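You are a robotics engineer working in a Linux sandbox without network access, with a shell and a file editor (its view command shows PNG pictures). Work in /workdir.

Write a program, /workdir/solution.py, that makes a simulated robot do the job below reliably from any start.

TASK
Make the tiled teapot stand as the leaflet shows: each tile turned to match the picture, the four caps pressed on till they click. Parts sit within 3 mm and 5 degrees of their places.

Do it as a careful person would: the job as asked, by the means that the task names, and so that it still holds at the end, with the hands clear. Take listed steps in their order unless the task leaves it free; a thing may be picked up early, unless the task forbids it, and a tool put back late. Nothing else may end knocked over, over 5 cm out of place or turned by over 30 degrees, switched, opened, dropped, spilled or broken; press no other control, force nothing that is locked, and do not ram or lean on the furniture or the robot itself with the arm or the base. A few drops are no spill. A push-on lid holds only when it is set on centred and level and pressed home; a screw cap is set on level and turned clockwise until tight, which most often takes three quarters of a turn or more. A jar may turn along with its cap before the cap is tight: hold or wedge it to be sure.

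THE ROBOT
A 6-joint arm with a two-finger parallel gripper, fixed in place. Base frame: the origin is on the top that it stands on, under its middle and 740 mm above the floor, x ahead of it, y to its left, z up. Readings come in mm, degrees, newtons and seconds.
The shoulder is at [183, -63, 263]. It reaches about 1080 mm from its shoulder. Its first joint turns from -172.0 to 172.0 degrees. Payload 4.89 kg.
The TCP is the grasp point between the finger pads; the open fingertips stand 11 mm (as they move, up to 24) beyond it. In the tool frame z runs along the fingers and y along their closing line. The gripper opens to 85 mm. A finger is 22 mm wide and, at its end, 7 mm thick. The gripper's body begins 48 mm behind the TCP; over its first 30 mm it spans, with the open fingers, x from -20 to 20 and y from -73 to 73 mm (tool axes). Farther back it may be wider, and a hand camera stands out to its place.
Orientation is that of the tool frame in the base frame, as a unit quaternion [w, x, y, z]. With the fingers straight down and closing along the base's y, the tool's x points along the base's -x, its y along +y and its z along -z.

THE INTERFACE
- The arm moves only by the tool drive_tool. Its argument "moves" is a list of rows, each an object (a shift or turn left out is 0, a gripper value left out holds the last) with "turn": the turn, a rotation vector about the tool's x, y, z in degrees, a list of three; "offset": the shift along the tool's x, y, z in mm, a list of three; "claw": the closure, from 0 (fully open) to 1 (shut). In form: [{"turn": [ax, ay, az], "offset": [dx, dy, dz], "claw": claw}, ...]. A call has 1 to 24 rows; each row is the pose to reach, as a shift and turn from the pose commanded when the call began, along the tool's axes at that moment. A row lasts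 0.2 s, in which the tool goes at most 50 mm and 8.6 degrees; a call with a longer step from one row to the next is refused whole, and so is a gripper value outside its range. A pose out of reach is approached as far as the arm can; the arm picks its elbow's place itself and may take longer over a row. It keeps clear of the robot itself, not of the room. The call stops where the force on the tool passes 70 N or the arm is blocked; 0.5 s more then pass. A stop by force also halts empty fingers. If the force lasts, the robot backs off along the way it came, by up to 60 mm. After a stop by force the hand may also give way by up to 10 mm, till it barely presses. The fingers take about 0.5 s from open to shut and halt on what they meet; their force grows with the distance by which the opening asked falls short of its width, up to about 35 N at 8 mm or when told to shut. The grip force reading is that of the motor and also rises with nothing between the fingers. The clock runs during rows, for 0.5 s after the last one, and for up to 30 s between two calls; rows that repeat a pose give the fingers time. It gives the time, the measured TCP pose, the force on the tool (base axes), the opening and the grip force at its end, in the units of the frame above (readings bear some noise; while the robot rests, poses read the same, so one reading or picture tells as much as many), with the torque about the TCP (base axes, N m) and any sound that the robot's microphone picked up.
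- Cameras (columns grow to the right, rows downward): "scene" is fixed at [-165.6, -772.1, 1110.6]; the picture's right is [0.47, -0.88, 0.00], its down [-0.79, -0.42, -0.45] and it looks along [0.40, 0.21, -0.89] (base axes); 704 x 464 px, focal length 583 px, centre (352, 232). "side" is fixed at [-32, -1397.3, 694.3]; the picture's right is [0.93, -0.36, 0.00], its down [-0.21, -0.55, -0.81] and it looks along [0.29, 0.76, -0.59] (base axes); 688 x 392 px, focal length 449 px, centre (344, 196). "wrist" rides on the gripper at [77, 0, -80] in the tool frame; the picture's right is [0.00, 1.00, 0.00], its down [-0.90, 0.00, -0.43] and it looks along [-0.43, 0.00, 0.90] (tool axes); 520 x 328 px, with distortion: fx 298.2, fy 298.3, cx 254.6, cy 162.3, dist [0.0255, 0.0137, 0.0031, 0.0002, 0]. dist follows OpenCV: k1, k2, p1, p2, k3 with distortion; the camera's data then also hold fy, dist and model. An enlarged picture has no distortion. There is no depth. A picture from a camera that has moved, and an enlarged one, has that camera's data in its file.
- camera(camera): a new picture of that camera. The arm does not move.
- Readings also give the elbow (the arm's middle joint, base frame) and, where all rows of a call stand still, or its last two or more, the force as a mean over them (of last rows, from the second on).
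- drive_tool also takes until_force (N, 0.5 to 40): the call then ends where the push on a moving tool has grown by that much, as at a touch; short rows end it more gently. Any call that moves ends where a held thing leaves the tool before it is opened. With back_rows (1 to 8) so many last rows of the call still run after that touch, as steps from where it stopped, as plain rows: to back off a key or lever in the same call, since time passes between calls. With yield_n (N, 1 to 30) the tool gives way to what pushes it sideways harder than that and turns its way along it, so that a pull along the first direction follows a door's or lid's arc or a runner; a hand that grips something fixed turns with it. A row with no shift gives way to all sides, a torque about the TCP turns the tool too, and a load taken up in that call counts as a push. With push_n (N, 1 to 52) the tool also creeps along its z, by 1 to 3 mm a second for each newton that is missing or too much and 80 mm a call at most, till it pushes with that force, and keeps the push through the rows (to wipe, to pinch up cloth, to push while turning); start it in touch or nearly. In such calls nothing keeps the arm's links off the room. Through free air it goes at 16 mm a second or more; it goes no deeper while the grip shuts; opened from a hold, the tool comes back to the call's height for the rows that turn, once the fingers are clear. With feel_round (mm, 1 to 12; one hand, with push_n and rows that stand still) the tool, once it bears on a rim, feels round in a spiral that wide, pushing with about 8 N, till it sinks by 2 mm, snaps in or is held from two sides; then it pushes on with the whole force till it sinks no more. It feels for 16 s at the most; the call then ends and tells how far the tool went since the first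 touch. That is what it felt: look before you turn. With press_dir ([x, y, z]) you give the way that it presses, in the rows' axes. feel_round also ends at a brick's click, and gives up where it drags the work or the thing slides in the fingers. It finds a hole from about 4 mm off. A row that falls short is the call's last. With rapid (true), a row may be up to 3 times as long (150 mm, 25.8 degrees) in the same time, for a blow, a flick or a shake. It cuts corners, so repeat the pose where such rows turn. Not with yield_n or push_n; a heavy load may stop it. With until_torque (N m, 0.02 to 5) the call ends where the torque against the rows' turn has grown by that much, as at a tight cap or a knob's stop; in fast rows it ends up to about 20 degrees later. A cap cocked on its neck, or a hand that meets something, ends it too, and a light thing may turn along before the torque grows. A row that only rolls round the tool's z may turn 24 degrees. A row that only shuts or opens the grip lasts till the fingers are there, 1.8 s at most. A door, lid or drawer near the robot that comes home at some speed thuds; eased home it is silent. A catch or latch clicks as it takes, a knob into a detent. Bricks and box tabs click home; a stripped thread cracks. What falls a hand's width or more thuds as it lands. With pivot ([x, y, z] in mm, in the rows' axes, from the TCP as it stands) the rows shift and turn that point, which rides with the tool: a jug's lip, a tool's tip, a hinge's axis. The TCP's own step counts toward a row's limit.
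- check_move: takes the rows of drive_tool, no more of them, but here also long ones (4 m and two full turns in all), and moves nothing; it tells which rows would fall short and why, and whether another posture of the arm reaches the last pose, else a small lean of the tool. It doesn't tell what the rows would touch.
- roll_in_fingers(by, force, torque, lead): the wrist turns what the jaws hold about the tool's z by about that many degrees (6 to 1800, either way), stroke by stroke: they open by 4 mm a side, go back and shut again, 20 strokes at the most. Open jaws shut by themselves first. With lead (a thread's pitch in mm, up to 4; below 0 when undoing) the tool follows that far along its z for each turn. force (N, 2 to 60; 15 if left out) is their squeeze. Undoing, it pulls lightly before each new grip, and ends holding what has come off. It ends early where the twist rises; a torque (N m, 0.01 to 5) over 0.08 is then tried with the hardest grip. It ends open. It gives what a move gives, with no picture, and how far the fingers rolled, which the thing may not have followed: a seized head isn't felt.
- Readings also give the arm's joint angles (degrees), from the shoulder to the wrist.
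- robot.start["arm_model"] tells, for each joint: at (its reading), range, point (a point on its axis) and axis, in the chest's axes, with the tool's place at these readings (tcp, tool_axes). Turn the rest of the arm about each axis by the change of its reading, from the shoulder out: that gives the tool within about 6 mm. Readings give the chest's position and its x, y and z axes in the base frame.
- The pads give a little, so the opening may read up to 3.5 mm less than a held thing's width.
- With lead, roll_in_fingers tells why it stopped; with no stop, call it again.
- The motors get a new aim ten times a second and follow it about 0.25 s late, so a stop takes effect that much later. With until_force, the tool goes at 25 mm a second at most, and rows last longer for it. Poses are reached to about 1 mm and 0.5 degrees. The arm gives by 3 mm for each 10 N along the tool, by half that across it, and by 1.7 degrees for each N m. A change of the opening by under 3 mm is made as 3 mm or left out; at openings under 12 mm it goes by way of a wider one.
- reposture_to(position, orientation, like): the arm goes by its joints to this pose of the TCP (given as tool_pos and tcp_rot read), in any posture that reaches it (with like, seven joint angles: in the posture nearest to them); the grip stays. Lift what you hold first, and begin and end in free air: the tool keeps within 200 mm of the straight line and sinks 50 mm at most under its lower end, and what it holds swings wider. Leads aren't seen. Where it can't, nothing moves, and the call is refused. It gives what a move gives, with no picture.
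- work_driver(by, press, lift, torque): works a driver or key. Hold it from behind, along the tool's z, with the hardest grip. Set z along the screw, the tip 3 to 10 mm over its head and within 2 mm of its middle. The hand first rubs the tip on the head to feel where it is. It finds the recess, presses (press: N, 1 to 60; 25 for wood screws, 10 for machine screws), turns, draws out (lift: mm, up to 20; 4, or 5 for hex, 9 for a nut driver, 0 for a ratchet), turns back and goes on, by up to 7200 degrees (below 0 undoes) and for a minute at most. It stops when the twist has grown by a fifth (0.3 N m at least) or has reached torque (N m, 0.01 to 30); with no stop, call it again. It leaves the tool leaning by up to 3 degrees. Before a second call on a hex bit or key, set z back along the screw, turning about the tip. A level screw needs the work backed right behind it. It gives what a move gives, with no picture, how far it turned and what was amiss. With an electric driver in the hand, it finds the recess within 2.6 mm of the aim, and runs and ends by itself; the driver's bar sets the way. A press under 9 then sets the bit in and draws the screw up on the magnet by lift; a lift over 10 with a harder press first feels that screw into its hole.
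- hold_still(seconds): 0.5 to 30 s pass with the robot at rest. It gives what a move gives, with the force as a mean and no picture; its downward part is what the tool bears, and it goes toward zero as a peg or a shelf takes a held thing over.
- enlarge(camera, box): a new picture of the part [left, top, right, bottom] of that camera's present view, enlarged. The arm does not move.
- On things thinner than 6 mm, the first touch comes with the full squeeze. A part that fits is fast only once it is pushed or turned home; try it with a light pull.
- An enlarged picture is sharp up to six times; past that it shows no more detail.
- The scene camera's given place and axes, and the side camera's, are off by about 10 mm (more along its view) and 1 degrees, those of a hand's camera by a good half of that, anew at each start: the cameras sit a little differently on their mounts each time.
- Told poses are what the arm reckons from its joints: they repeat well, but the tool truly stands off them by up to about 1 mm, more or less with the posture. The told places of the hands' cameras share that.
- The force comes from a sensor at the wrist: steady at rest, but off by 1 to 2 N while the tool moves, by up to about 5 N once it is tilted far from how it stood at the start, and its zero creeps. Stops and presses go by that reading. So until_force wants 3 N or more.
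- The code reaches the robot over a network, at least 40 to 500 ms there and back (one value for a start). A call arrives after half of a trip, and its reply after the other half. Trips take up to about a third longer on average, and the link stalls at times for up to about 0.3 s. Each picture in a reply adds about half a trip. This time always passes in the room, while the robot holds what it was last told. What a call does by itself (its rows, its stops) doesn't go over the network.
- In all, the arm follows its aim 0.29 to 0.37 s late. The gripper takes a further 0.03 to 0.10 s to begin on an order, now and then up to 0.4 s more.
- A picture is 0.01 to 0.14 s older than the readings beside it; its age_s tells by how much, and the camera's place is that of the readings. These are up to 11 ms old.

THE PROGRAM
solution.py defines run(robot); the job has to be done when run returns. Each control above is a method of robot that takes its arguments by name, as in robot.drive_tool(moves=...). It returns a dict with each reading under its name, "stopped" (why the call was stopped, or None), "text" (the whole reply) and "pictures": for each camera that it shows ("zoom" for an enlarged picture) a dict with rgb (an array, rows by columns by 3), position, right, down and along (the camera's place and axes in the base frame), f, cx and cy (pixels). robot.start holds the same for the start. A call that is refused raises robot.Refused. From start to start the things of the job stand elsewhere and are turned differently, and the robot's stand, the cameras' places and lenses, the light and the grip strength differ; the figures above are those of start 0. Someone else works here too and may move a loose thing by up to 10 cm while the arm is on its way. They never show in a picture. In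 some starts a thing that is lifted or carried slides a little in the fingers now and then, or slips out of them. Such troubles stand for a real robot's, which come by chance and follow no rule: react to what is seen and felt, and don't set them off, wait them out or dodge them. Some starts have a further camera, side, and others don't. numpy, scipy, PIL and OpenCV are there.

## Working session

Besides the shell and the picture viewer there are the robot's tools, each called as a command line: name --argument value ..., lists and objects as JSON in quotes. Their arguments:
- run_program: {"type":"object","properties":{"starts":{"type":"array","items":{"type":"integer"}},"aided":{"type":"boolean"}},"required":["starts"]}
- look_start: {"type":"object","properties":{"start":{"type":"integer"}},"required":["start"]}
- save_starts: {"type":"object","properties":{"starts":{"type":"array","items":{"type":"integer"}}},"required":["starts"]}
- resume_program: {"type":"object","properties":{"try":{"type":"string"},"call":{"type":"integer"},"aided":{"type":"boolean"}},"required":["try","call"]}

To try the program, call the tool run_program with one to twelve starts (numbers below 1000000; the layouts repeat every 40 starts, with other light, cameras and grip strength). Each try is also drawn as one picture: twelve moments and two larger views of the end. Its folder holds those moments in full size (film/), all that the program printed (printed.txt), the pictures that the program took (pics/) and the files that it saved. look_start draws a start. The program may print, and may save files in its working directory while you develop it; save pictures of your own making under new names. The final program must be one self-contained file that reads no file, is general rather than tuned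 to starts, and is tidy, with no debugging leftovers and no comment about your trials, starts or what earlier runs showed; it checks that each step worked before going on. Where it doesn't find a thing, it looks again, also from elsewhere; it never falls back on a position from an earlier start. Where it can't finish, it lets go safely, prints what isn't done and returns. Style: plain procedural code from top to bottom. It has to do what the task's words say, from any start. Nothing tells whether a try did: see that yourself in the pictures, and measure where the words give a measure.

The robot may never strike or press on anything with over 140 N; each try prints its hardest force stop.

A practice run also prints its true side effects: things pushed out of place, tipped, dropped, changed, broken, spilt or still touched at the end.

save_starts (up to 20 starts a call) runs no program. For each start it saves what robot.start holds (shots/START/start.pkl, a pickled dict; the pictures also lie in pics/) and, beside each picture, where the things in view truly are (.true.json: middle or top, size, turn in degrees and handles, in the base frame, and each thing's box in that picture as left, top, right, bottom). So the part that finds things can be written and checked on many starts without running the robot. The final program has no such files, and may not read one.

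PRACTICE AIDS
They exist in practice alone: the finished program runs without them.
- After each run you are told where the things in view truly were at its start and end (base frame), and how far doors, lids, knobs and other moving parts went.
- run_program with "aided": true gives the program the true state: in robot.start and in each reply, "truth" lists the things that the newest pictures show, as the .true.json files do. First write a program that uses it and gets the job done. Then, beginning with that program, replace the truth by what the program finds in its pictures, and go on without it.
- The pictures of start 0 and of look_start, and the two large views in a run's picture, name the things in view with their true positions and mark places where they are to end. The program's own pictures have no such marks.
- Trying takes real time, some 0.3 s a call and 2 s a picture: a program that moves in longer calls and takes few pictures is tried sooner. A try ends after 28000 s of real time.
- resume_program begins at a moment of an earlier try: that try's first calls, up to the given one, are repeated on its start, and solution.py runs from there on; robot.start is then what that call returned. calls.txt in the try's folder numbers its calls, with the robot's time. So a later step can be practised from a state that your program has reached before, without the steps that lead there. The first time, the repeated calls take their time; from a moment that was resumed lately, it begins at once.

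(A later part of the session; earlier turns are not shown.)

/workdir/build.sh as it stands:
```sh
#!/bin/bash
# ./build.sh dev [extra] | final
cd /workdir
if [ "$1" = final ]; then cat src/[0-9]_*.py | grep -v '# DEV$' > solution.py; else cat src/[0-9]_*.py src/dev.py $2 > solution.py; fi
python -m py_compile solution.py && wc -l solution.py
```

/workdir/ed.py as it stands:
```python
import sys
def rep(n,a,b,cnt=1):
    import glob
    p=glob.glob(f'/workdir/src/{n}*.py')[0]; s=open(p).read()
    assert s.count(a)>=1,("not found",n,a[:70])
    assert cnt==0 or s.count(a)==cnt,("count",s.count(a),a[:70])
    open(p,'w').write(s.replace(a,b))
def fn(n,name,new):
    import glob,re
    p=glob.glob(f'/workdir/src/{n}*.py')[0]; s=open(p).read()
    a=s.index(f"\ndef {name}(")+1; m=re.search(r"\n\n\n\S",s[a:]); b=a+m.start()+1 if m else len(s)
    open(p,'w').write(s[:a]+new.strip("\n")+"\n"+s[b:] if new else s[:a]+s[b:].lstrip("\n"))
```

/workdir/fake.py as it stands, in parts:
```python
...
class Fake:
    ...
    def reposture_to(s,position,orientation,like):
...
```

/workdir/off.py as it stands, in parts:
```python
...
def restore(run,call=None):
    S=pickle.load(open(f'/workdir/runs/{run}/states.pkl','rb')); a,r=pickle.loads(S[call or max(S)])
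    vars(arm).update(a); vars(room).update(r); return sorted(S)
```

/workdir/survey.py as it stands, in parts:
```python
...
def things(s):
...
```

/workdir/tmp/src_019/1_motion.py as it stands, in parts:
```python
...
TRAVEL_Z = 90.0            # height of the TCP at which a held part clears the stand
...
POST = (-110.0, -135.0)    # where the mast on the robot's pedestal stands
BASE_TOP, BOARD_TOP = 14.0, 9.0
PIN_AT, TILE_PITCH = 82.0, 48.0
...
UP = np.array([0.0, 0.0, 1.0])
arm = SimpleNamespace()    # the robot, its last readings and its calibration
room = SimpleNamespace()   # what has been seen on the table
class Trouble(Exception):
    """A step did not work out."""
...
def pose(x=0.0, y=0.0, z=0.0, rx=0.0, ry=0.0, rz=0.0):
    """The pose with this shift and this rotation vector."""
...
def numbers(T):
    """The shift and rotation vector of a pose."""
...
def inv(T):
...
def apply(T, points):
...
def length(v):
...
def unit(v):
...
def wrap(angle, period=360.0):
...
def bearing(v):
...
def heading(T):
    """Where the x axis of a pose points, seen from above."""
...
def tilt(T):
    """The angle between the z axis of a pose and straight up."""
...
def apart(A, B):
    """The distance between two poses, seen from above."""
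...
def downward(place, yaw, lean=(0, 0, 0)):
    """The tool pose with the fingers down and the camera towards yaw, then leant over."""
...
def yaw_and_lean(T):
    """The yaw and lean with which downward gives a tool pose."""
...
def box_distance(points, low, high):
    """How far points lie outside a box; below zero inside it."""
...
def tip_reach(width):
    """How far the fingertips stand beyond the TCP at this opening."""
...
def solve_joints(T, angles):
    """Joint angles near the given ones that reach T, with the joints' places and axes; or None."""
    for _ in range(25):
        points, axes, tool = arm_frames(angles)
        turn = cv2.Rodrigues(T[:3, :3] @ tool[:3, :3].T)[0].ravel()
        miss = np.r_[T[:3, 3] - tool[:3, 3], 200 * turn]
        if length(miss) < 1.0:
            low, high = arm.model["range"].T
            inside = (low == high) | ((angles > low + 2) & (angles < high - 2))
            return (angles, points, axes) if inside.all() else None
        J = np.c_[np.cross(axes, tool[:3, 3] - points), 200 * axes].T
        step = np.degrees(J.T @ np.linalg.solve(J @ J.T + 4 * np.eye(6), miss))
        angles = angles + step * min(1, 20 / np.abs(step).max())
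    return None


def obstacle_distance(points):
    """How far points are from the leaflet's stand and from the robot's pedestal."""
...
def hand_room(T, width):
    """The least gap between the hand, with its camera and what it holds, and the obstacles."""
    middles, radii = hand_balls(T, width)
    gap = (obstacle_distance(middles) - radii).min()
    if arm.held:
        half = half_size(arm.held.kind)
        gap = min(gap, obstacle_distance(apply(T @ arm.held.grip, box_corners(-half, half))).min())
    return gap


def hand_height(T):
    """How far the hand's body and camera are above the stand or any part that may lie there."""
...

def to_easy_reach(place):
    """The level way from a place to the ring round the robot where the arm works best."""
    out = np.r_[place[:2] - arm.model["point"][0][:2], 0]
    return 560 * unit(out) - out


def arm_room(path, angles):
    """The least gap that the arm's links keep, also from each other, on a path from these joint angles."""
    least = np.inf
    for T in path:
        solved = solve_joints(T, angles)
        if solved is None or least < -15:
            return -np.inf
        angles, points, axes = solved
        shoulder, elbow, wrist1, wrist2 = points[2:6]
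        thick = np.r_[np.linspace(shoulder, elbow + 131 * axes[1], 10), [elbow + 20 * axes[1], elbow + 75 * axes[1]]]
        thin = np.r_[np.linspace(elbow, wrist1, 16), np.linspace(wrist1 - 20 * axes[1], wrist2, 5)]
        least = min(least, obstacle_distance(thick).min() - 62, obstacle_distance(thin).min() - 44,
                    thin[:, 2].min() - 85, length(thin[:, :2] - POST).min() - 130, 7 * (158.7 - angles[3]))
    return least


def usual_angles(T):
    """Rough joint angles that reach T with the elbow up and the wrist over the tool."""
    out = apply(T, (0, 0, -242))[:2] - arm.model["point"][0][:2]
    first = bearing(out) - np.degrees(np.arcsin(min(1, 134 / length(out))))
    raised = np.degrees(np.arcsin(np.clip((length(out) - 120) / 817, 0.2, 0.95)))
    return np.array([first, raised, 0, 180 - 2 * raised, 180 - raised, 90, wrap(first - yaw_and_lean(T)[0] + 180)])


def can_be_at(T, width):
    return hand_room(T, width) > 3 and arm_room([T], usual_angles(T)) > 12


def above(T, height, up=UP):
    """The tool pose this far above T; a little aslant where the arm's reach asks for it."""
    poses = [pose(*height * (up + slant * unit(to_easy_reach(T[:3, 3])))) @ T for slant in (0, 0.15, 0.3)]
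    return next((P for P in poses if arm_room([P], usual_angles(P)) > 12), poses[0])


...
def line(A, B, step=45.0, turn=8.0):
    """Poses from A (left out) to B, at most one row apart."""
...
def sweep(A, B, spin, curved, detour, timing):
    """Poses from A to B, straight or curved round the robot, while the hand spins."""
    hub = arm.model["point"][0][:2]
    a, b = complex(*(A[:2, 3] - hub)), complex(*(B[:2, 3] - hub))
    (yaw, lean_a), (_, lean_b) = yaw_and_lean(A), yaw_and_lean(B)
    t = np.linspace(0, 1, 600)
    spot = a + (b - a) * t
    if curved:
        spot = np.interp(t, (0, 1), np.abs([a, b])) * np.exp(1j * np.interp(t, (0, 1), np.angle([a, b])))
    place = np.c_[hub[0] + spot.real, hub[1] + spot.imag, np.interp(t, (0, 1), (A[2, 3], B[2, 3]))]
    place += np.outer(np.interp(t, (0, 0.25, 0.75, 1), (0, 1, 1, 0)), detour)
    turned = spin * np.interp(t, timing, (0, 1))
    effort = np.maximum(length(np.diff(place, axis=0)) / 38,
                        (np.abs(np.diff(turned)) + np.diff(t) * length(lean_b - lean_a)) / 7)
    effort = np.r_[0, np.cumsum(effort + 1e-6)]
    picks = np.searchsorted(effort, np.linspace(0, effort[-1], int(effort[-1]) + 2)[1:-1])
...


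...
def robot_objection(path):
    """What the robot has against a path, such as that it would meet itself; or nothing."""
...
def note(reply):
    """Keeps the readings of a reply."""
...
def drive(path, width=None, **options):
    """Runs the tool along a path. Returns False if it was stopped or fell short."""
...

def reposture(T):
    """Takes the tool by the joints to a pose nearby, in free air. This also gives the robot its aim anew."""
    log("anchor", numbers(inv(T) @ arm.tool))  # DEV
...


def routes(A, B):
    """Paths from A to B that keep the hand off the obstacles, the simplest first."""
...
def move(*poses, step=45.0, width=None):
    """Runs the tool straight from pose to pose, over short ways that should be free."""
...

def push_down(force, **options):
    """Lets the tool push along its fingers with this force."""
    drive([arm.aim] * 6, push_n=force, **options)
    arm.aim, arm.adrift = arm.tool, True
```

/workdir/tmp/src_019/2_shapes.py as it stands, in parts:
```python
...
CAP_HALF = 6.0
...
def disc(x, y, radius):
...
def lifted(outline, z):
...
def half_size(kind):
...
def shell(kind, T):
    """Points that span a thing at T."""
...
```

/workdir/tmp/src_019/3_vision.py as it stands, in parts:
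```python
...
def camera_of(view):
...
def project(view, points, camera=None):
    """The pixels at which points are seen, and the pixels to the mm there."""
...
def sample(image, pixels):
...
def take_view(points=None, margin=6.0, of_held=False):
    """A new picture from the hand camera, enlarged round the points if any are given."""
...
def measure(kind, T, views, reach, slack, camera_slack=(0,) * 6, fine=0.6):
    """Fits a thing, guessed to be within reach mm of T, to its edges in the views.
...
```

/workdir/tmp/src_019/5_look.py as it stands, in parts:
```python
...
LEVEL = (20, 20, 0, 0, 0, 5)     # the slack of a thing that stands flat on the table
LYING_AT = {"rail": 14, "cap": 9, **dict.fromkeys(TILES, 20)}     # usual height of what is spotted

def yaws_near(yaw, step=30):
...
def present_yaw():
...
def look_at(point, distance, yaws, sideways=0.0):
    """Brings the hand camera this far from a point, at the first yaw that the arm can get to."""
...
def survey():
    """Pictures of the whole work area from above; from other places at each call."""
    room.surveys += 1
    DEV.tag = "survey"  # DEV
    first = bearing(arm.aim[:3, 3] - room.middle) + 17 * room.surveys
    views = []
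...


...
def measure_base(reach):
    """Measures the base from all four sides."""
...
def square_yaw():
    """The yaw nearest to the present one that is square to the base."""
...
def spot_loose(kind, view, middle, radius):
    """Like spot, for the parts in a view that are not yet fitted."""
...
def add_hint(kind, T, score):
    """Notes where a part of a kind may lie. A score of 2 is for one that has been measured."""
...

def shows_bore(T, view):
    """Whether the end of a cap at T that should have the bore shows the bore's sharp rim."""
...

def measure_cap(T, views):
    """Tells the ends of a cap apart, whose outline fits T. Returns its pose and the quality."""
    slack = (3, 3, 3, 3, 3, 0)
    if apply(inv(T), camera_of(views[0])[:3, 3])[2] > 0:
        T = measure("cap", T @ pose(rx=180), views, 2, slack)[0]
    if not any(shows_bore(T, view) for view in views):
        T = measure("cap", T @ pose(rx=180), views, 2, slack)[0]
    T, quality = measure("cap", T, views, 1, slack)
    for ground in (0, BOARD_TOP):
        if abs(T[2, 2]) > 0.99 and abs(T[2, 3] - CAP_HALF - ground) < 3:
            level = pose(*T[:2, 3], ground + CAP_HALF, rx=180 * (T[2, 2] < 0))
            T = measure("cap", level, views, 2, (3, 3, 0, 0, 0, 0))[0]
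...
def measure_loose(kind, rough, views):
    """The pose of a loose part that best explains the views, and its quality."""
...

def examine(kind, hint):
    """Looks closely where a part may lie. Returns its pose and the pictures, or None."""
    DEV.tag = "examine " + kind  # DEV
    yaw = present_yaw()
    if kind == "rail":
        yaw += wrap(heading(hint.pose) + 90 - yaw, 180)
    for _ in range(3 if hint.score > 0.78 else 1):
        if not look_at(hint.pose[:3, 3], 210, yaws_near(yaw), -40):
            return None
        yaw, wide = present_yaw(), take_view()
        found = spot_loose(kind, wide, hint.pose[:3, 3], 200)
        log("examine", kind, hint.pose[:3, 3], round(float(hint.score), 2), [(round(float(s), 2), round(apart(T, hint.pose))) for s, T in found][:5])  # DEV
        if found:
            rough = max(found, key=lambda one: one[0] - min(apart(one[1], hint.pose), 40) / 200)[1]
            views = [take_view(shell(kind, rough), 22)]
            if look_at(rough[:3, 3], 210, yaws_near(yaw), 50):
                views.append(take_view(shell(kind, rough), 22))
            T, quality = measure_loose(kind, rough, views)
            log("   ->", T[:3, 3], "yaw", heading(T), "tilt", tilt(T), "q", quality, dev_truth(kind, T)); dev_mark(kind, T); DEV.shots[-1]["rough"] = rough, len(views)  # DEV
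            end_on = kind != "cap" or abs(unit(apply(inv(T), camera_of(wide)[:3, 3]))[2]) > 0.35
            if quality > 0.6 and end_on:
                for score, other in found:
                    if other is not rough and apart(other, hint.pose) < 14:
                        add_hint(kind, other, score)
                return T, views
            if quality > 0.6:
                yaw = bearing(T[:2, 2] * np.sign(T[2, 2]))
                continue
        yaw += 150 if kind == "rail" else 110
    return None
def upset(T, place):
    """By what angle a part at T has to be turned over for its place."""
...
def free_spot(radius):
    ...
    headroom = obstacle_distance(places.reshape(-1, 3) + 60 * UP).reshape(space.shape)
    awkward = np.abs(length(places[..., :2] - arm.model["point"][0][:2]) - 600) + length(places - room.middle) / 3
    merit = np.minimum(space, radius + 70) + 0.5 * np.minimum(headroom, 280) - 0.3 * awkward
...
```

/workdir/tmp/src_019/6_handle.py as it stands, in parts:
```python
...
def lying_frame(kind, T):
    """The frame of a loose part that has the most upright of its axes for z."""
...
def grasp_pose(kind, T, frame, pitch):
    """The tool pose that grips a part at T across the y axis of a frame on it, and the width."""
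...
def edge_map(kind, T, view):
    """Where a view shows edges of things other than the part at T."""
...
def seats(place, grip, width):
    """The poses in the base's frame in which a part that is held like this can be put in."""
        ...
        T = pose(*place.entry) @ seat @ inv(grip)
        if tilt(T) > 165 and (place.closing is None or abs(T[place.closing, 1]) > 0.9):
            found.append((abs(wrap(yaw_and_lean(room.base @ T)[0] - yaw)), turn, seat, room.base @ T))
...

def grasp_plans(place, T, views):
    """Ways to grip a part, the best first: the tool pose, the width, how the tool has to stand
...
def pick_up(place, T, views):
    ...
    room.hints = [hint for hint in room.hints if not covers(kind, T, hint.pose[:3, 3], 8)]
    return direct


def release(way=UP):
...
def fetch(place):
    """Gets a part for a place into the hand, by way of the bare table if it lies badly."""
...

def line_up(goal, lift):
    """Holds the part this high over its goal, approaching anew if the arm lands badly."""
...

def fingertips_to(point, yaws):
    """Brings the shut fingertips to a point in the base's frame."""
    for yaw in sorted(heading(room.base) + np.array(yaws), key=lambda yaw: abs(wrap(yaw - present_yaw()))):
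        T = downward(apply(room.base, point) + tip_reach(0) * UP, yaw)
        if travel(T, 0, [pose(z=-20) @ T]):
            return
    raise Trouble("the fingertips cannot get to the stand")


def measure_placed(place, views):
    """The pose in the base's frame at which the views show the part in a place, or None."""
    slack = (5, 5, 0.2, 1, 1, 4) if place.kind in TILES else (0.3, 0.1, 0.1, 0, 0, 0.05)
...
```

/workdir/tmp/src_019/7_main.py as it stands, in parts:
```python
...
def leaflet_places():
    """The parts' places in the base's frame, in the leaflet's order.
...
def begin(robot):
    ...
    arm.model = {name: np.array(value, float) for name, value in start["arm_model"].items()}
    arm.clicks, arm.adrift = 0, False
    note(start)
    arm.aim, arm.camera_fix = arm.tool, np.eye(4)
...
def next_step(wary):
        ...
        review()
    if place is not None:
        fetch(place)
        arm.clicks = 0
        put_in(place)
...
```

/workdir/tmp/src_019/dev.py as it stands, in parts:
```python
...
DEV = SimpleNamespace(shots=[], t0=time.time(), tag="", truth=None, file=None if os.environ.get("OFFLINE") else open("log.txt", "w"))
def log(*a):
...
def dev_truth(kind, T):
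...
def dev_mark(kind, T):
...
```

```bash
cd /workdir && python - <<'E'
from ed import *
# ---- postures
rep(1,'if length(miss) < 1.0:','if length(miss) < 0.3:')
fn(1,'to_easy_reach','''def reach_of(places):
    """How far places are from the arm's first joint, seen from above."""
    return length(places[..., :2] - arm.hub)


def to_easy_reach(places):
    """The level way from places to the ring round the robot where the arm works best."""
    out = (places - np.r_[arm.hub, 0]) * (1, 1, 0)
    return (500 + 70 * arm.side) * unit(out) - out
''')
rep(1,'''    gap = (obstacle_distance(middles) - radii).min()
''','''    gap = (np.minimum(obstacle_distance(middles), reach_of(middles) - COLUMN) - radii).min()
''')
rep(1,'''BASE_TOP, BOARD_TOP''','''COLUMN = 72.0              # the radius of the robot's foot
BASE_TOP, BOARD_TOP''')
rep(1,'''                    thin[:, 2].min() - 85, length(thin[:, :2] - POST).min() - 130, 7 * (158.7 - angles[3]))
''','''                    thin[:, 2].min() - 85, length(thin[:, :2] - POST).min() - 130,
                    length(apply(T, (0, 0, -230)) - shoulder) - 128, 7 * (158.7 - angles[3]), 4 * (angles[3] - 4))
''')
fn(1,'usual_angles','''def wrist_side():
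    """1 if the forearm ends on the robot's side of the tool, -1 if it ends beyond it."""
    return int(np.sign(arm.angles[5]))


def usual_angles(T, side):
    """Rough joint angles that reach T with the elbow up and the wrist on this side."""
    out = apply(T, (0, 0, -242))[:2] - arm.hub
    first = bearing(out) - np.degrees(np.arcsin(min(1, 134 / length(out))))
    raised = np.degrees(np.arcsin(np.clip((length(out) - 20 - 100 * side) / 817, 0.2, 0.95)))
    half_turn = 90 + 90 * side
    return np.array([first, raised, 0, 180 - 2 * raised, half_turn - raised, 90 * side,
                     wrap(first - yaw_and_lean(T)[0] + half_turn)])


def best_posture(*path):
    """The gap that the links keep on a path, and the wrist's side for it.

    The wrist changes sides only with an empty hand, and all work at a place is done from one side.
    """
    at_stand = length(path[-1][:2, 3] - room.middle[:2]) < 130 and path[-1][2, 3] < 200
    for side in [wrist_side()] if arm.held else [arm.side] if at_stand else sorted({arm.side, 1}):
        gap = arm_room(path, usual_angles(path[0], side))
        if gap > 8:
            break
    return gap, side
''')
rep(1,'return hand_room(T, width) > 3 and arm_room([T], usual_angles(T)) > 12','return hand_room(T, width) > 3 and best_posture(T)[0] > 12')
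rep(1,'if arm_room([P], usual_angles(P)) > 12), poses[0])','if best_posture(P)[0] > 14), poses[0])')
rep(1,'''    hub = arm.model["point"][0][:2]
    a, b = complex(*(A[:2, 3] - hub)), complex(*(B[:2, 3] - hub))''','''    a, b = complex(*(A[:2, 3] - arm.hub)), complex(*(B[:2, 3] - arm.hub))''')
rep(1,'np.c_[hub[0] + spot.real, hub[1] + spot.imag,','np.c_[arm.hub[0] + spot.real, arm.hub[1] + spot.imag,')
fn(1,'reposture','''def reposture(T, like=None):
    """Takes the tool by the joints to a pose nearby, in free air. This also gives the robot its aim anew."""
    log("anchor", numbers(inv(T) @ arm.tool))  # DEV
    x, y, z, w = Rotation.from_matrix(T[:3, :3]).as_quat().tolist()
    like = arm.angles if like is None else like
    try:
        note(arm.robot.reposture_to(position=T[:3, 3].tolist(), orientation=[w, x, y, z], like=like.tolist()))
        arm.aim, arm.adrift = T, False
    except arm.robot.Refused:
        log("REPOSTURE refused")  # DEV
        arm.aim = arm.tool
        move(T, T)
''')
fn(1,'travel','''def at_travel_height(T):
    return above(T, max(0, TRAVEL_Z - T[2, 3], 35 - hand_height(T)))


def take_route(T, width, onward, gap):
    """Takes the tool up, over and down to T, on a route that leaves the links about this gap, if there is one."""
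    start, end = at_travel_height(arm.aim), at_travel_height(T)
    rise = line(arm.aim, start) if start[2, 3] > arm.aim[2, 3] + 1 else []
    need, asked = min(40, gap, arm_room([arm.aim, *rise], arm.angles)) - 6, 0
    for middle in routes(start, end):
        path = rise + middle + line(end, T, step=25)
        if arm_room([*path, *onward], arm.angles) <= need:
            continue
        objection = robot_objection([*path, *onward])
        if not objection:
            if not drive(path + [T], width) and arm.reply["stopped"]:
                raise Trouble("the arm stopped on its way: " + arm.reply["stopped"])
            arrived = arm.aim is T
            if arrived and (arm.adrift or length((arm.tool - T)[:3, 3]) > 1.8):
                reposture(T)
            return arrived
        asked += 1
        if "(row 1:" in objection and (rise or asked > 10):
            place = arm.aim[:3, 3]
            reposture(downward(place + 40 * unit(to_easy_reach(place)) + 70 * UP, yaw_and_lean(arm.aim)[0]))
            raise Trouble("the arm was in its own way")
        if asked == (2 if "no clear posture" in objection else 14):
            break
    return False


def swing_wrist(side):
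    """Swings the wrist over to a side, at a spot well in front of the leaflet."""
    spots = [apply(pose(*arm.hub, rz=turn), (400, 0, 150)) for turn in range(-110, 111, 10)]
    spots = [spot for spot in spots if apply(inv(room.leaflet), spot)[0] < -300]
    for spot in sorted(spots, key=lambda spot: length(spot - room.middle))[:4]:
        yaw = usual_angles(downward(spot, 0), side)[0] + 90
        T = downward(spot, yaw + 180 * (abs(wrap(yaw - yaw_and_lean(arm.aim)[0])) > 90))
        if take_route(T, None, (), 20):
            reposture(T, usual_angles(T, side))
            log("SWUNG", side, spot, arm.angles)  # DEV
            if wrist_side() == side:
                return
    raise Trouble("the wrist cannot be swung over")


def travel(T, width=None, onward=()):
    """Takes the tool to T through free air, if there is a way there and on through the onward poses."""
    if hand_room(T, max(arm.width, width or 0)) < 3:
        return False
    end = at_travel_height(T)
    gap, side = best_posture(end, *line(end, T, step=25), *onward)
    if gap > 8 and side != wrist_side():
        swing_wrist(side)
    return gap > 8 and take_route(T, width, onward, gap)
''')
fn(1,'push_down','''def push_down(force, **options):
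    """Lets the tool push straight down with this force."""
    drive([arm.aim] * 6, push_n=force, press_dir=(-arm.aim[2, :3]).tolist(), **options)
    arm.aim, arm.adrift = arm.tool, True
''')
rep(7,'''    arm.clicks, arm.adrift = 0, False
''','''    arm.hub, arm.side, arm.clicks, arm.adrift = arm.model["point"][0][:2], 1, 0, False
''')
rep(5,'''np.abs(length(places[..., :2] - arm.model["point"][0][:2]) - 600) + length''','''length(to_easy_reach(places)) + length''')
rep(5,'''    room.surveys += 1
''','''    room.surveys += 1
    arm.side = 1
''')
rep(7,'''    if place is not None:
        fetch(place)''','''    if place is not None:
        take_side(place)
        fetch(place)''')
rep(6,'''def line_up(goal, lift):''','''def take_side(place):
    """Puts the wrist beyond the tool for a place too near the robot for the elbow to fold up for it.

    The arm's small errors change with the side, so the base is then measured anew.
    """
    side = 1 if reach_of(apply(room.base, place.pose[:3, 3])) - half_size(place.kind)[0] > 295 else -1
    if side != arm.side:
        arm.side = side
        measure_base(4)


def line_up(goal, lift):''')
fn(6,'fingertips_to','''def fingertips_to(point, yaws):
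    """Brings the shut fingertips to a point in the base's frame, as upright as the arm can."""
    point = apply(room.base, point)
    axis = np.cross(UP, unit(to_easy_reach(point)))
    yaws = sorted(heading(room.base) + np.array(yaws), key=lambda yaw: abs(wrap(yaw - present_yaw())))
    for lean, yaw in product((0, 4, 8, 13, 19), yaws):
        T = downward(point + 0.14 * lean * UP, yaw, lean * axis) @ pose(z=-tip_reach(0))
        if travel(T, 0, [pose(z=-20) @ T]):
            return
    raise Trouble("the fingertips cannot get to the stand")
''')
rep(6,'if tilt(T) > 165 and (place','if tilt(T) > 155 and (place')
fn(6,'grasp_plans','''def on_the_stand(points):
    """Whether any of the points lies in a pin or in a part that is fitted."""
    points = apply(inv(room.base), points)
    return bool(((length(np.abs(points[..., :2]) - PIN_AT) < 5) & (points[..., 2] < 37)).any()) or any(
        box_distance(apply(inv(place.seen), points), -half_size(place.kind), half_size(place.kind)).min() < 0.5
        for place in room.places if place.seen is not None)


def grasp_plans(place, T, views):
    """Ways to grip a part, the best first: the tool pose, the width, how the tool has to stand
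    to set the part down, and whether the grip lets it go straight to its place."""
    kind, frame = place.kind, lying_frame(place.kind, T)
    edge_maps = [edge_map(kind, T, view) for view in views]
    turn_over = upset(T, place) > 50
    on_side = abs(tilt(T) - 90) < 45
    # Close to the robot's shoulder, a part can be put in only with the tool leaning away from it.
    lean = 10 * np.ceil(max(0, 197 - reach_of(apply(room.base, place.pose[:3, 3] + place.entry))) / 38)
    plans = []
    for turn, shift in product(range(0, 360, 180 if kind == "rail" or on_side else 15 if kind == "cap" else 90),
                               {"rail": (0, 25, -25), "cap": (0, 6, -6)}.get(kind, (0, 12, -12, 24, -24))):
        turned = frame @ pose(rz=turn) @ pose(shift)
        grasp, width = grasp_pose(kind, T, turned, 0)
        cost = 200 * clutter(turned, width, views, edge_maps) + 10 * (inv(turned) @ grasp)[2, 3]
        cost += 300 * on_the_stand(under_fingers(grasp @ pose(z=tip_reach(width)), width))
        cost += 200 * sum(apart(grasp, other) < 5 and abs(grasp[:3, 1] @ other[:3, 1]) > 0.9 for other in room.blocked)
        cost += abs(wrap(heading(turned) - present_yaw())) / 40 + (30 + abs(shift) if shift else 0)
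        for pitch in (0,) if shift else (0, 10, -10, 20, -20, 30, -30, 40, 50):
            grasp, width = grasp_pose(kind, T, turned, pitch)
            tight = max(0, 15 - hand_room(grasp, width + 9))
            plans.append((cost + tight + abs(pitch) + 100, grasp, width, pose(ry=pitch), False))
            if not turn_over and abs(pitch) == lean and not shift:
                plans.append((cost + tight, grasp, width, pose(ry=pitch), True))
            elif turn_over and pitch == (50 if kind == "cap" else 0):
                for stance in [pose(ry=-33)] if kind == "cap" else [pose(rx=50), pose(rx=-50)]:
                    if upset(pose(rx=180) @ stance @ inv(grasp) @ T, place) < upset(T, place) - 30:
                        plans.append((cost + tight, grasp, width, stance, False))
    for cost, grasp, width, stance, direct in sorted(plans, key=lambda plan: plan[0]):
        if hand_height(grasp) > 2 and can_be_at(grasp, width + 9):
            if not direct or next(seats(place, inv(grasp) @ T, width), None) is not None:
                log("plan cost", cost, "yaw", yaw_and_lean(grasp)[0], "lean", 180 - tilt(grasp), "stance", numbers(stance)[3:], direct, "room", hand_room(grasp, width + 9))  # DEV
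                yield grasp, width, stance, direct
''')
fn(6,'clutter','''def under_fingers(frame, width):
    """Points in the plane of a frame on which the fingers come down to grip something this wide."""
    across = width / 2 + np.arange(1, 14)
    return apply(frame, np.dstack(np.meshgrid(np.arange(-13, 14), np.r_[across, -across], 0)))


def clutter(frame, width, views, edge_maps):
    """The share of the ground under the open fingers that is crossed by edges of other things."""
    ground = under_fingers(frame, width)
    return np.mean([sample(edges, project(view, ground)[0]) for view, edges in zip(views, edge_maps)])
''')
rep(6,'''    return direct

''','''    return direct and wrist_side() == arm.side

''')
# ---- caps from three sides
fn(5,'shows_bore','''def bore_facing(T, view):
    """How squarely the end of a cap at T that should have the bore faces the camera."""
    return -unit(apply(inv(T), camera_of(view)[:3, 3]))[2]


def shows_bore(T, view):
    """Whether a view shows the bore's sharp rim where a cap at T should have it."""
    T = measure("cap", T, [view], 2, SIDEWAYS)[0]
    circles = apply(T, [lifted(disc(0, 0, radius), -CAP_HALF) for radius in np.linspace(2.4, 6.4, 11)])
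    shades = np.log(sample(cv2.GaussianBlur(view.rgb, (0, 0), 1), project(view, circles)[0]).mean(2) + 10)
    rim, face = (np.median(steps.max(0)) for steps in np.split(np.abs(np.diff(shades, axis=0)), [6]))
    log("   bore", rim, face, bore_facing(T, view))  # DEV
    return rim > 2.5 * face + 0.02
''')
fn(5,'measure_cap','''def measure_cap(T, views):
    """Tells the ends of a cap apart, whose outline fits T. Returns its pose and the quality."""
    ways = [measure("cap", T @ pose(rx=turn), views, 3, (3, 3, 3, 3, 3, 0), fine=1.2)[0] for turn in (0, 180)]
    with_bore = [T for T in ways if any(shows_bore(T, view) for view in views if bore_facing(T, view) > 0.3)]
    T = min(with_bore or ways, key=lambda T: max(bore_facing(T, view) for view in views))
    quality = np.mean([measure("cap", T, [view], 2, SIDEWAYS)[1] for view in views])
    for ground in (0, BOARD_TOP):
        if abs(T[2, 2]) > 0.99 and abs(T[2, 3] - CAP_HALF - ground) < 3:
            T = pose(*T[:2, 3], ground + CAP_HALF, rx=180 * (T[2, 2] < 0))
    return T, quality
''')
rep(5,'''LYING_AT =''','''SIDEWAYS = (1, 1, 1, 0, 0, 0)    # the slack for the small errors of a single view
LYING_AT =''')
fn(5,'examine','''def examine(kind, hint):
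    """Looks closely where a part may lie. Returns its pose and the pictures, or None."""
    DEV.tag = "examine " + kind  # DEV
    yaw = present_yaw()
    if kind == "rail":
        yaw += wrap(heading(hint.pose) + 90 - yaw, 180)
    for _ in range(3 if hint.score > 0.78 else 1):
        if not look_at(hint.pose[:3, 3], 210, yaws_near(yaw), -40):
            return None
        yaw = present_yaw()
        found = spot_loose(kind, take_view(), hint.pose[:3, 3], 200)
        log("examine", kind, hint.pose[:3, 3], round(float(hint.score), 2), [(round(float(s), 2), round(apart(T, hint.pose))) for s, T in found][:5])  # DEV
        if found:
            rough = max(found, key=lambda one: one[0] - min(apart(one[1], hint.pose), 40) / 200)[1]
            views = [take_view(shell(kind, rough), 22)]
            # From one side alone, a cap's outline leaves open which way it leans.
            for turn, sideways in ((120, -40), (240, -40)) if kind == "cap" else ((0, 50),):
                if look_at(rough[:3, 3], 210, yaws_near(yaw + turn), sideways):
                    views.append(take_view(shell(kind, rough), 22))
            T, quality = measure_loose(kind, rough, views)
            log("   ->", T[:3, 3], "yaw", heading(T), "tilt", tilt(T), "q", quality, dev_truth(kind, T)); dev_mark(kind, T); DEV.shots[-1]["rough"] = rough, len(views)  # DEV
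            if quality > 0.6:
                for score, other in found:
                    if other is not rough and (score > 0.9 or apart(other, hint.pose) < 14):
                        add_hint(kind, other, score)
                return T, views
        yaw += 150 if kind == "rail" else 100
    return None
''')
E
grep -n "usual_angles\|model\[\"point\"\]\[0\]" src/[0-9]*.py; python - <<'E'
from off import *
import glob
for f in sorted(glob.glob('runs/*/states.pkl')):
    restore(f.split('/')[1]); print(f.split('/')[1],numbers(inv(room.base)@room.leaflet)[[0,1,5]], heading(room.base).round())
E
```

```text
src/1_motion.py:222:def usual_angles(T, side):
src/1_motion.py:239:        gap = arm_room(path, usual_angles(path[0], side))
src/1_motion.py:393:        yaw = usual_angles(downward(spot, 0), side)[0] + 90
src/1_motion.py:396:            reposture(T, usual_angles(T, side))
src/7_main.py:34:    arm.hub, arm.side, arm.clicks, arm.adrift = arm.model["point"][0][:2], 1, 0, False
014_start0 [ 162.97 -326.04  -42.97] 44.0
014_start9 [ 181.97 -162.67   -7.07] 10.0
015_start0 [148.42 -11.02  21.25] -21.0
015_start15 [174.57 141.86  10.66] 33.0
015_start8 [159.85   0.34   2.21] 179.0
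019_start40 [152.9   23.74   8.71] -7.0
019_start48 [162.08  -0.46   2.05] 179.0
019_start51 [189.03 -74.6    1.14] 44.0
```

```bash
cd /workdir && sed -i 's/vars(arm).update(a); vars(room).update(r); return/vars(arm).update(a); vars(room).update(r); arm.hub=arm.model["point"][0][:2]; arm.side=a.get("side",1); return/' off.py && cat > tmp/t5.py <<'E'
from fake import *
import sys
from multiprocessing import Pool
off.log=lambda *a:None
def one(case):
    x,y,h,lx,ly=case
    restore('019_start51',96); arm.robot=Fake(); arm.width=85.; arm.held=None; arm.reply={}
    room.base=pose(x,y,rz=h); room.middle=room.base[:3,3]; room.leaflet=room.base@pose(lx,ly,6); room.places=leaflet_places()
    T=downward(apply(room.base,(0,0,330))+to_easy_reach(room.middle)/3,0); arm.aim=arm.tool=T; arm.angles=solve_joints(T,usual_angles(T,1))[0]
    out=[]; t=time.time()
    for p in room.places:
        home=room.base@p.pose; s=p.kind[:3]
        try:
            side=1 if reach_of(home[:3,3])-half_size(p.kind)[0]>295 else -1
            if side!=arm.side or p is room.places[0]:
                arm.side=side; n=[]
                for yaw in square_yaw()+np.arange(0,360,90):
                    ok=look_at(apply(pose(*room.base[:3,3],rz=yaw),(50,70,14)),175,yaws_near(yaw)); n.append('%d/%d'%(round(180-tilt(arm.aim)),round(wrap(present_yaw()-yaw))) if ok else 'X')
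                    if wrist_side()!=side: n.append('SIDE')
                s='[%+d %s] '%(side,' '.join(k for k in n if k!='0/0'))+s
            lean=10*np.ceil(max(0,197-reach_of(apply(room.base,p.pose[:3,3]+p.entry)))/38)
            L=pose(z=20)@pose(rx=180*(tilt(p.pose)>90)); good=0
            for turn in (0,180) if p.kind=='rail' else (0,) if p.kind=='cap' else (0,90,180,270):
                for pitch in {lean,-lean}:
                    g,w=grasp_pose(p.kind,L,pose(z=20,rz=turn),pitch); grip=inv(g)@L
                    for seat in seats(p,grip,w):
                        G=pose(*room.base[:3,:3]@p.entry)@room.base@seat@inv(grip)
                        arm.width=w; arm.held=SimpleNamespace(kind=p.kind,grip=grip,width=w); ok=travel(pose(z=40)@G,None,[G]); arm.held=None
                        if ok: good+=1; break
                        else: s+='?'
            s+=str(good)+('L%d'%lean if lean else '')
            pts={'rail':[(apply(p.pose,(e,0,0))+36*UP,heading(p.pose)+np.array([0,180])) for e in(-55,55)],'cap':[(p.pose[:3,3]+22*UP,range(0,360,45))]}.get(p.kind,[((p.pose[0,3]+p.entry[0]+np.sign(p.pose[0,3])*37.7,p.pose[1,3],38),(0,180))] if p.entry[0] else [])
            for pt,yaws in pts:
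                fingertips_to(pt,yaws); l=round(180-tilt(arm.aim)); s+='l%d'%l if l else ''
        except Exception as e: s+='!!'+str(e)[4:20]
        out.append(s)
    return case,' '.join(out),'flips',arm.robot.flips,round(time.time()-t)
cases=[(412,89,52,165,0),(409,25,44,165,0),(406,56,44,189,-75),(329,74,40,165,0),(310,40,40,160,0),(440,150,45,155,0),(344,-571,-13,155,0),(296,-555,167,160,0)]
with Pool(4) as P:
    for r in P.map(one,cases): print(*r)
E
nproc; cp tmp/t5.py t5.py; python t5.py
```

```text
2multiprocessing.pool.RemoteTraceback: 
"""
Traceback (most recent call last):
  File "/workdir/t5.py", line 9, in one
    T=downward(apply(room.base,(0,0,330))+to_easy_reach(room.middle)/3,0); arm.aim=arm.tool=T; arm.angles=solve_joints(T,usual_angles(T,1))[0]
                                                                                                          ~~~~~~~~~~~~~~~~~~~~~~~~~~~~~~~~~^^^
TypeError: 'NoneType' object is not subscriptable
"""

The above exception was the direct cause of the following exception:

Traceback (most recent call last):
  File "/workdir/t5.py", line 40, in <module>
    for r in P.map(one,cases): print(*r)
             ~~~~~^^^^^^^^^^^
TypeError: 'NoneType' object is not subscriptable
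```

```bash
cd /workdir && sed -i 's|to_easy_reach(room.middle)/3,0)|to_easy_reach(room.middle)/3,150)|; s/Pool(4)/Pool(2)/' t5.py && python t5.py
```

```text
(412, 89, 52, 165, 0) [+1 ] rai2 [-1 ] rai2 [+1 ] flo4 bor2 bor2 bor2 bor2 cor2 [-1 ] cor2 [+1 ] cor2 cor2 [-1 ] rai2 [+1 ] rai2 cap1 [-1 ] cap1 [+1 ] cap1 cap1 flips 8 2
(409, 25, 44, 165, 0) [+1 ] rai2 [-1 ] rai2 [+1 ] flo4 bor2 bor2 bor2 [-1 ] bor2 [+1 ] cor2 [-1 ] cor2 [+1 ] cor2 cor2 [-1 ] rai2 [+1 ] rai2 cap1 [-1 ] cap1 [+1 ] cap1 cap1 flips 10 2
(406, 56, 44, 189, -75) [+1 ] rai2 [-1 ] rai2 [+1 ] flo4 bor2 bor2 bor2 [-1 ] bor2 [+1 ] cor2 [-1 ] cor2 [+1 ] cor2 cor2 [-1 ] rai2 [+1 ] rai2 cap1 [-1 ] cap1 [+1 ] cap1 cap1 flips 10 2
(329, 74, 40, 165, 0) [-1 ] rai2 rai2 flo4 bor2 bor2 [+1 20/0] bor2 [-1 ] bor2 cor2 cor2l8 cor2 [+1 20/0] cor2 [-1 ] rai2l4 rai2 [+1 20/0] cap1 [-1 ] cap2L10l4 cap1 [+1 20/0] cap1 flips 8 2
(310, 40, 40, 160, 0) [-1 ] rai2 rai2l8 flo4 bor2 bor2 bor2 bor2l4 cor2 cor1L10l13 cor1 [+1 10/0 20/0 0/-60] cor2 [-1 ] rai2L10l8 rai2 [+1 10/0 20/0 0/-60] cap1 [-1 ] cap2L20l13 cap1 [+1 10/0 20/0 0/-60] cap1 flips 6 2
(440, 150, 45, 155, 0) [+1 ] rai2 [-1 ] rai2 [+1 ] flo4 bor2 bor2 bor2 bor2 cor2 cor2 cor2 cor2 [-1 ] rai2 [+1 ] rai2 cap1 cap1 cap1 cap1 flips 4 2
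(344, -571, -13, 155, 0) [+1 ] rai2 rai2 flo4 bor2 bor2 bor2 bor2 cor2 cor2 cor2 cor2 rai2 rai2 cap1 cap1 cap1 cap1 flips 0 1
(296, -555, 167, 160, 0) [+1 ] rai2 rai2 flo4 bor2 bor2 bor2 bor2 cor2!!fingertips canno cor2 cor2 cor2l4 rai2 rai2 cap1 cap1 cap1 cap1 flips 0 1
```

```bash
cd /workdir && python - <<'E'
from ed import *
rep(6,'''    for lean, yaw in product((0, 4, 8, 13, 19), yaws):
        T = downward(point + 0.14 * lean * UP, yaw, lean * axis)''','''    for lean, skew, yaw in product((0, 4, 8, 13, 19), (0, 10, -10), yaws):
        T = downward(point + 0.14 * lean * UP, yaw + skew, lean * axis)''')
E
python t5.py | tail -1; ./build.sh dev
```

```text
(296, -555, 167, 160, 0) [+1 ] rai2 rai2 flo4 bor2 bor2 bor2 bor2 cor2!!fingertips canno cor2 cor2 cor2l4 rai2 rai2 cap1 cap1 cap1 cap1 flips 0 1
1692 solution.py
```

run_program --starts '[17,51]' --aided true

```text
start 17: the program ran to its end; ended at 1404 s after 970 calls; force stops 1, the hardest at 93 N; side effects: none; picture: runs/021_start17/film.png
truly, at the start (base frame, mm): slate base middle [329.0, 74.0, 18.0], turned -50.0 degrees; flower tile middle [181.0, 257.0, 16.0], turned -42.0 degrees; border tile middle [-4.0, 315.0, 16.0], turned 43.0 degrees; corner tile middle [184.0, 382.0, 16.0], turned -47.0 degrees; border tile middle [24.0, 402.0, 16.0], turned -132.0 degrees; corner tile middle [57.0, 255.0, 16.0], turned 47.0 degrees; border tile middle [246.0, 297.0, 16.0], turned 41.0 degrees; corner tile middle [64.0, 347.0, 16.0], turned -143.0 degrees; border tile middle [98.0, 489.0, 14.0], turned 146.0 degrees; corner tile middle [120.0, 218.0, 16.0], turned -167.0 degrees; frame rail middle [505.0, -122.0, 16.0], turned -44.0 degrees; frame rail middle [541.0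, -84.0, 16.0], turned -44.0 degrees; frame rail middle [580.0, -43.0, 16.0], turned -44.0 degrees; frame rail middle [616.0, -5.0, 16.0], turned -44.0 degrees; corner cap middle [373.0, -84.0, 15.0], turned -42.0 degrees; corner cap middle [522.0, -253.0, 15.0], turned -159.0 degrees
truly, at the end (base frame, mm): 
The stand is finished.

start 51: the program ran to its end; ended at 1437 s after 1015 calls; force stops 0; side effects: ts cap1 is still touched; picture: runs/021_start51/film.png
truly, at the start (base frame, mm): slate base middle [406.0, 56.0, 18.0], turned -46.0 degrees; flower tile middle [316.0, 185.0, 15.0], turned -90.0 degrees; border tile middle [66.0, 245.0, 16.0], turned 43.0 degrees; corner tile middle [289.0, 360.0, 13.0], turned 123.0 degrees; border tile middle [98.0, 347.0, 14.0], turned 157.0 degrees; corner tile middle [127.0, 184.0, 16.0], turned 47.0 degrees; border tile middle [374.0, 240.0, 14.0], turned -151.0 degrees; corner tile middle [302.0, 277.0, 16.0], turned -38.0 degrees; border tile middle [174.0, 428.0, 13.0], turned 19.0 degrees; corner tile middle [233.0, 116.0, 16.0], turned -136.0 degrees; frame rail middle [566.0, -198.0, 16.0], turned -45.0 degrees; frame rail middle [603.0, -161.0, 16.0], turned -45.0 degrees; frame rail middle [643.0, -121.0, 16.0], turned -45.0 degrees; frame rail middle [680.0, -84.0, 16.0], turned -45.0 degrees; corner cap middle [366.0, -244.0, 6.0], turned 70.0 degrees; corner cap middle [408.0, -347.0, 6.0], turned 164.0 degrees
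truly, at the end (base frame, mm): slate base middle [406.0, 56.0, 18.0], turned -46.0 degrees; flower tile middle [406.0, 56.0, 21.0], turned -136.0 degrees; border tile middle [372.0, 92.0, 21.0], turned -136.0 degrees; corner tile middle [475.0, 54.0, 21.0], turned 134.0 degrees; border tile middle [372.0, 23.0, 21.0], turned -46.0 degrees; corner tile middle [405.0, -12.0, 21.0], turned 44.0 degrees; border tile middle [441.0, 89.0, 21.0], turned 134.0 degrees; corner tile middle [339.0, 57.0, 21.0], turned -46.0 degrees; border tile middle [439.0, 22.0, 21.0], turned 44.0 degrees; corner tile middle [408.0, 124.0, 21.0], turned -136.0 degrees; frame rail middle [349.0, 116.0, 21.0], turned 44.0 degrees; frame rail middle [463.0, -3.0, 21.0], turned -136.0 degrees; frame rail middle [465.0, 113.0, 21.0], turned -46.0 degrees; frame rail middle [347.0, -1.0, 21.0], turned -46.0 degrees; corner cap middle [366.0, -244.0, 6.0], turned 70.0 degrees; corner cap middle [264.0, -50.0, 86.0], turned 163.0 degrees
A step failed: the arm stopped on its way: stopped in row 5: the held thing left the tool; the commanded pose is now the measured one.
A step failed: the rail did not come up cleanly.
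A step failed: the rail is no longer where it was seen.
A step failed: the cap has slid in the fingers.
A step failed: the free place on the table is out of reach.
A step failed: the free place on the table is out of reach.
A step failed: the free place on the table is out of reach.
A step failed: the free place on the table is out of reach.
A step failed: the free place on the table is out of reach.
A step failed: the free place on the table is out of reach.
A step failed: the free place on the table is out of reach.
Not done: taking the hand away, as the free place on the table is out of reach.
Not done: cap, cap, cap, cap
```

```bash
cd /workdir; grep -n -B8 -A8 '!! stopped' runs/021_start17/log.txt | grep -v -e lies | sed 's/  */ /g; s/| truth.*//' | cut -c1-200 | head -40; grep -c SWUNG runs/021_start17/log.txt
```

```text
12
```

View /workdir/runs/021_start17/film.png

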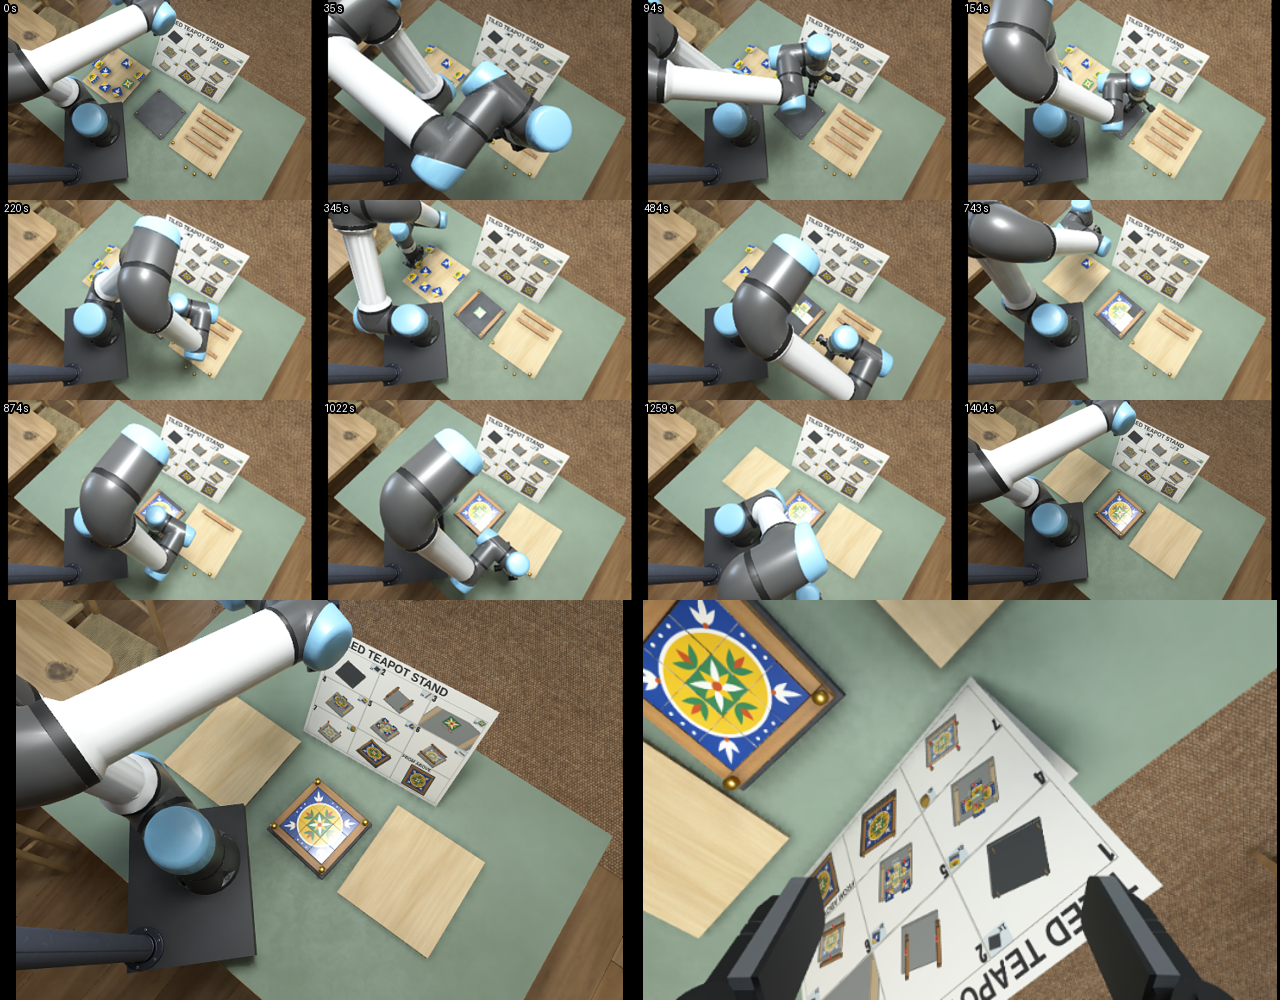

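```bash
cd /workdir && grep '!!' runs/021_start17/log.txt | sed 's/  */ /g' | cut -c1-220 | head -20; grep -i -e 'stop' runs/021_start17/calls.txt | cut -c1-200| head -5; tail -2 runs/021_start17/calls.txt | cut -c1-200;  grep -e 'rail top' -e 'cap top' -e pressed -e 'pushed' -e 'set down' -e 'felt round' runs/021_start17/log.txt | sed 's/  */ /g' | cut -c1-120
```

```text
[1075|187] !! heard: snap | stopped in row 4: the force on the tool passed its limit at 93 N (the readings are from after the stop); the commanded pose is now the measured one
[1172|199] !! heard: snap
[1284|215] !! heard: snap
[1371|227] !! the tool went since the first touch: [-0.4, 0.3, -3.3]
[1382|227] !! heard: snap
969 1398.2 s check_move
970 1403.5 s drive_tool
[ 227| 35] rail top 27.88 -0.12 [ 0.6 -0.3 1.4]
[ 233| 35] rail top 27.88 -0.12 [-0.3 -0.5 1.3]
[ 290| 47] rail top 27.98 -0.02 [ 0.2 -0.3 0. ]
[ 297| 47] rail top 27.98 -0.02 [-0.3 -0.2 0.5]
[ 618|109] pushed, short 0.0 [ 0. -0.1 0.4] [83.02 47.42 43.2 ]
[ 661|118] pushed, short 0.0 [-1.1 -1.4 0.5] [-79.78 47.27 44.3 ]
[ 709|127] pushed, short 0.0 [-1.4 -0.6 0.4] [-82.52 -48.05 43.3 ]
[ 783|140] pushed, short 0.0 [-0.2 0.3 0.5] [ 83.22 -48.75 43.1 ]
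[ 805|145] pushed, short 0.0 [ 0. -0.3 0.4] [83.61 47.49 43.2 ]
[ 874|157] rail top 29.78 1.78 [ 0.3 -0.6 1. ]
[ 880|157] rail top 33.78 5.28 [-0.4 -1. 2.2]
[ 888|157] rail top 29.78 1.78 [ 0.1 -0.8 2. ]
[ 894|157] rail top 34.08 5.58 [-0.2 -1.2 1.8]
[ 902|157] rail top 27.98 -0.02 [-0.3 -0.5 2.4]
[ 908|157] rail top 28.58 0.08 [ 0.2 -1.1 4.4]
[ 961|169] rail top 27.78 -0.22 [-0.7 -0.3 1.4]
[ 968|169] rail top 27.98 -0.02 [-0.2 -1.1 1.6]
[1074|187] cap top 42.28 [ 0. -0.2 1.5]
[1075|187] pressed 18 42.18 [-1.2 -0.3 1.9]
[1170|199] cap top 42.58 [-0.2 -0.7 2. ]
[1172|199] pressed 18 41.28 [ 2.5 -2.1 16.4]
[1218|207] set down -0.12 [ 307.12 -286.38 5.91] 0.32
[1280|215] cap top 42.18 [-1.1 -0.5 1.5]
[1282|215] pressed 18 41.98 [-0.6 -0.3 16.4]
[1284|215] pressed 30 40.78 [ 0.5 -1.1 31.9]
[1371|227] felt round [-0.15 -0.45 -1.76 -0. -0.25 -0.66] F [ 4.6 -6. 9.1] [-0.02, -0.21, -0.03]
[1380|227] cap top 42.08 [-0.8 -0.4 0.3]
[1382|227] pressed 18 40.88 [-18.2 2. 49.3]
```

```bash
cd /workdir && grep -n TROUBLE runs/021_start51/log.txt | cut -c1-90| head -5; t=$(grep 'TROUBLE the cap has slid' runs/021_start51/log.txt | sed 's/\[ *\([0-9]*\).*/\1/'); ./lg 021_start51 $((t-25)) $((t+30)) 150 | sed 's/| truth.*//'; grep check: runs/021_start51/log.txt | tail -3 | cut -c1-200
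```

```text
34:[ 151| 30] TROUBLE the arm stopped on its way: stopped in row 5: the held thing left th
44:[ 179| 35] TROUBLE the rail did not come up cleanly
88:[ 354| 61] TROUBLE the rail is no longer where it was seen
359:[1382|240] TROUBLE the cap has slid in the fingers
361:[1391|242] TROUBLE the free place on the table is out of reach
[1382|240] held [-0.01 -0.07 -0. ] [-2.04 0.09 -0.06] at [-1.39 0.17 20.08] q 0.56 w 15.6 
[1382|240] TROUBLE the cap has slid in the fingers
[1391|242] free spot [ 259.32 -125.3 0. ] 0.13 0.09 0.12
[1391|242] TROUBLE the free place on the table is out of reach
[1397|244] free spot [ 259.32 -125.3 0. ] 0.13 0.09 0.12
[1397|244] TROUBLE the free place on the table is out of reach
[1404|246] free spot [ 259.32 -125.3 0. ] 0.13 0.09 0.12
[1404|246] TROUBLE the free place on the table is out of reach
[1410|248] free spot [ 259.32 -125.3 0. ] 0.13 0.09 0.12
[1410|248] TROUBLE the free place on the table is out of reach
[ 777|137] check: [238.47 121.47  35.86] (row 1: the arm would meet the robot's body; short by 24.0 mm and 1.0 degrees; another pos
[ 777|137] check: [238.47 121.47  35.86] (row 2: the arm would meet the robot's body; short by 11.0 mm and 7.0 degrees; another pos
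[ 777|137] check: [238.47 121.47  35.86] (row 2: the arm would meet the robot's body; short by 11.0 mm and 7.0 degrees; another pos
```

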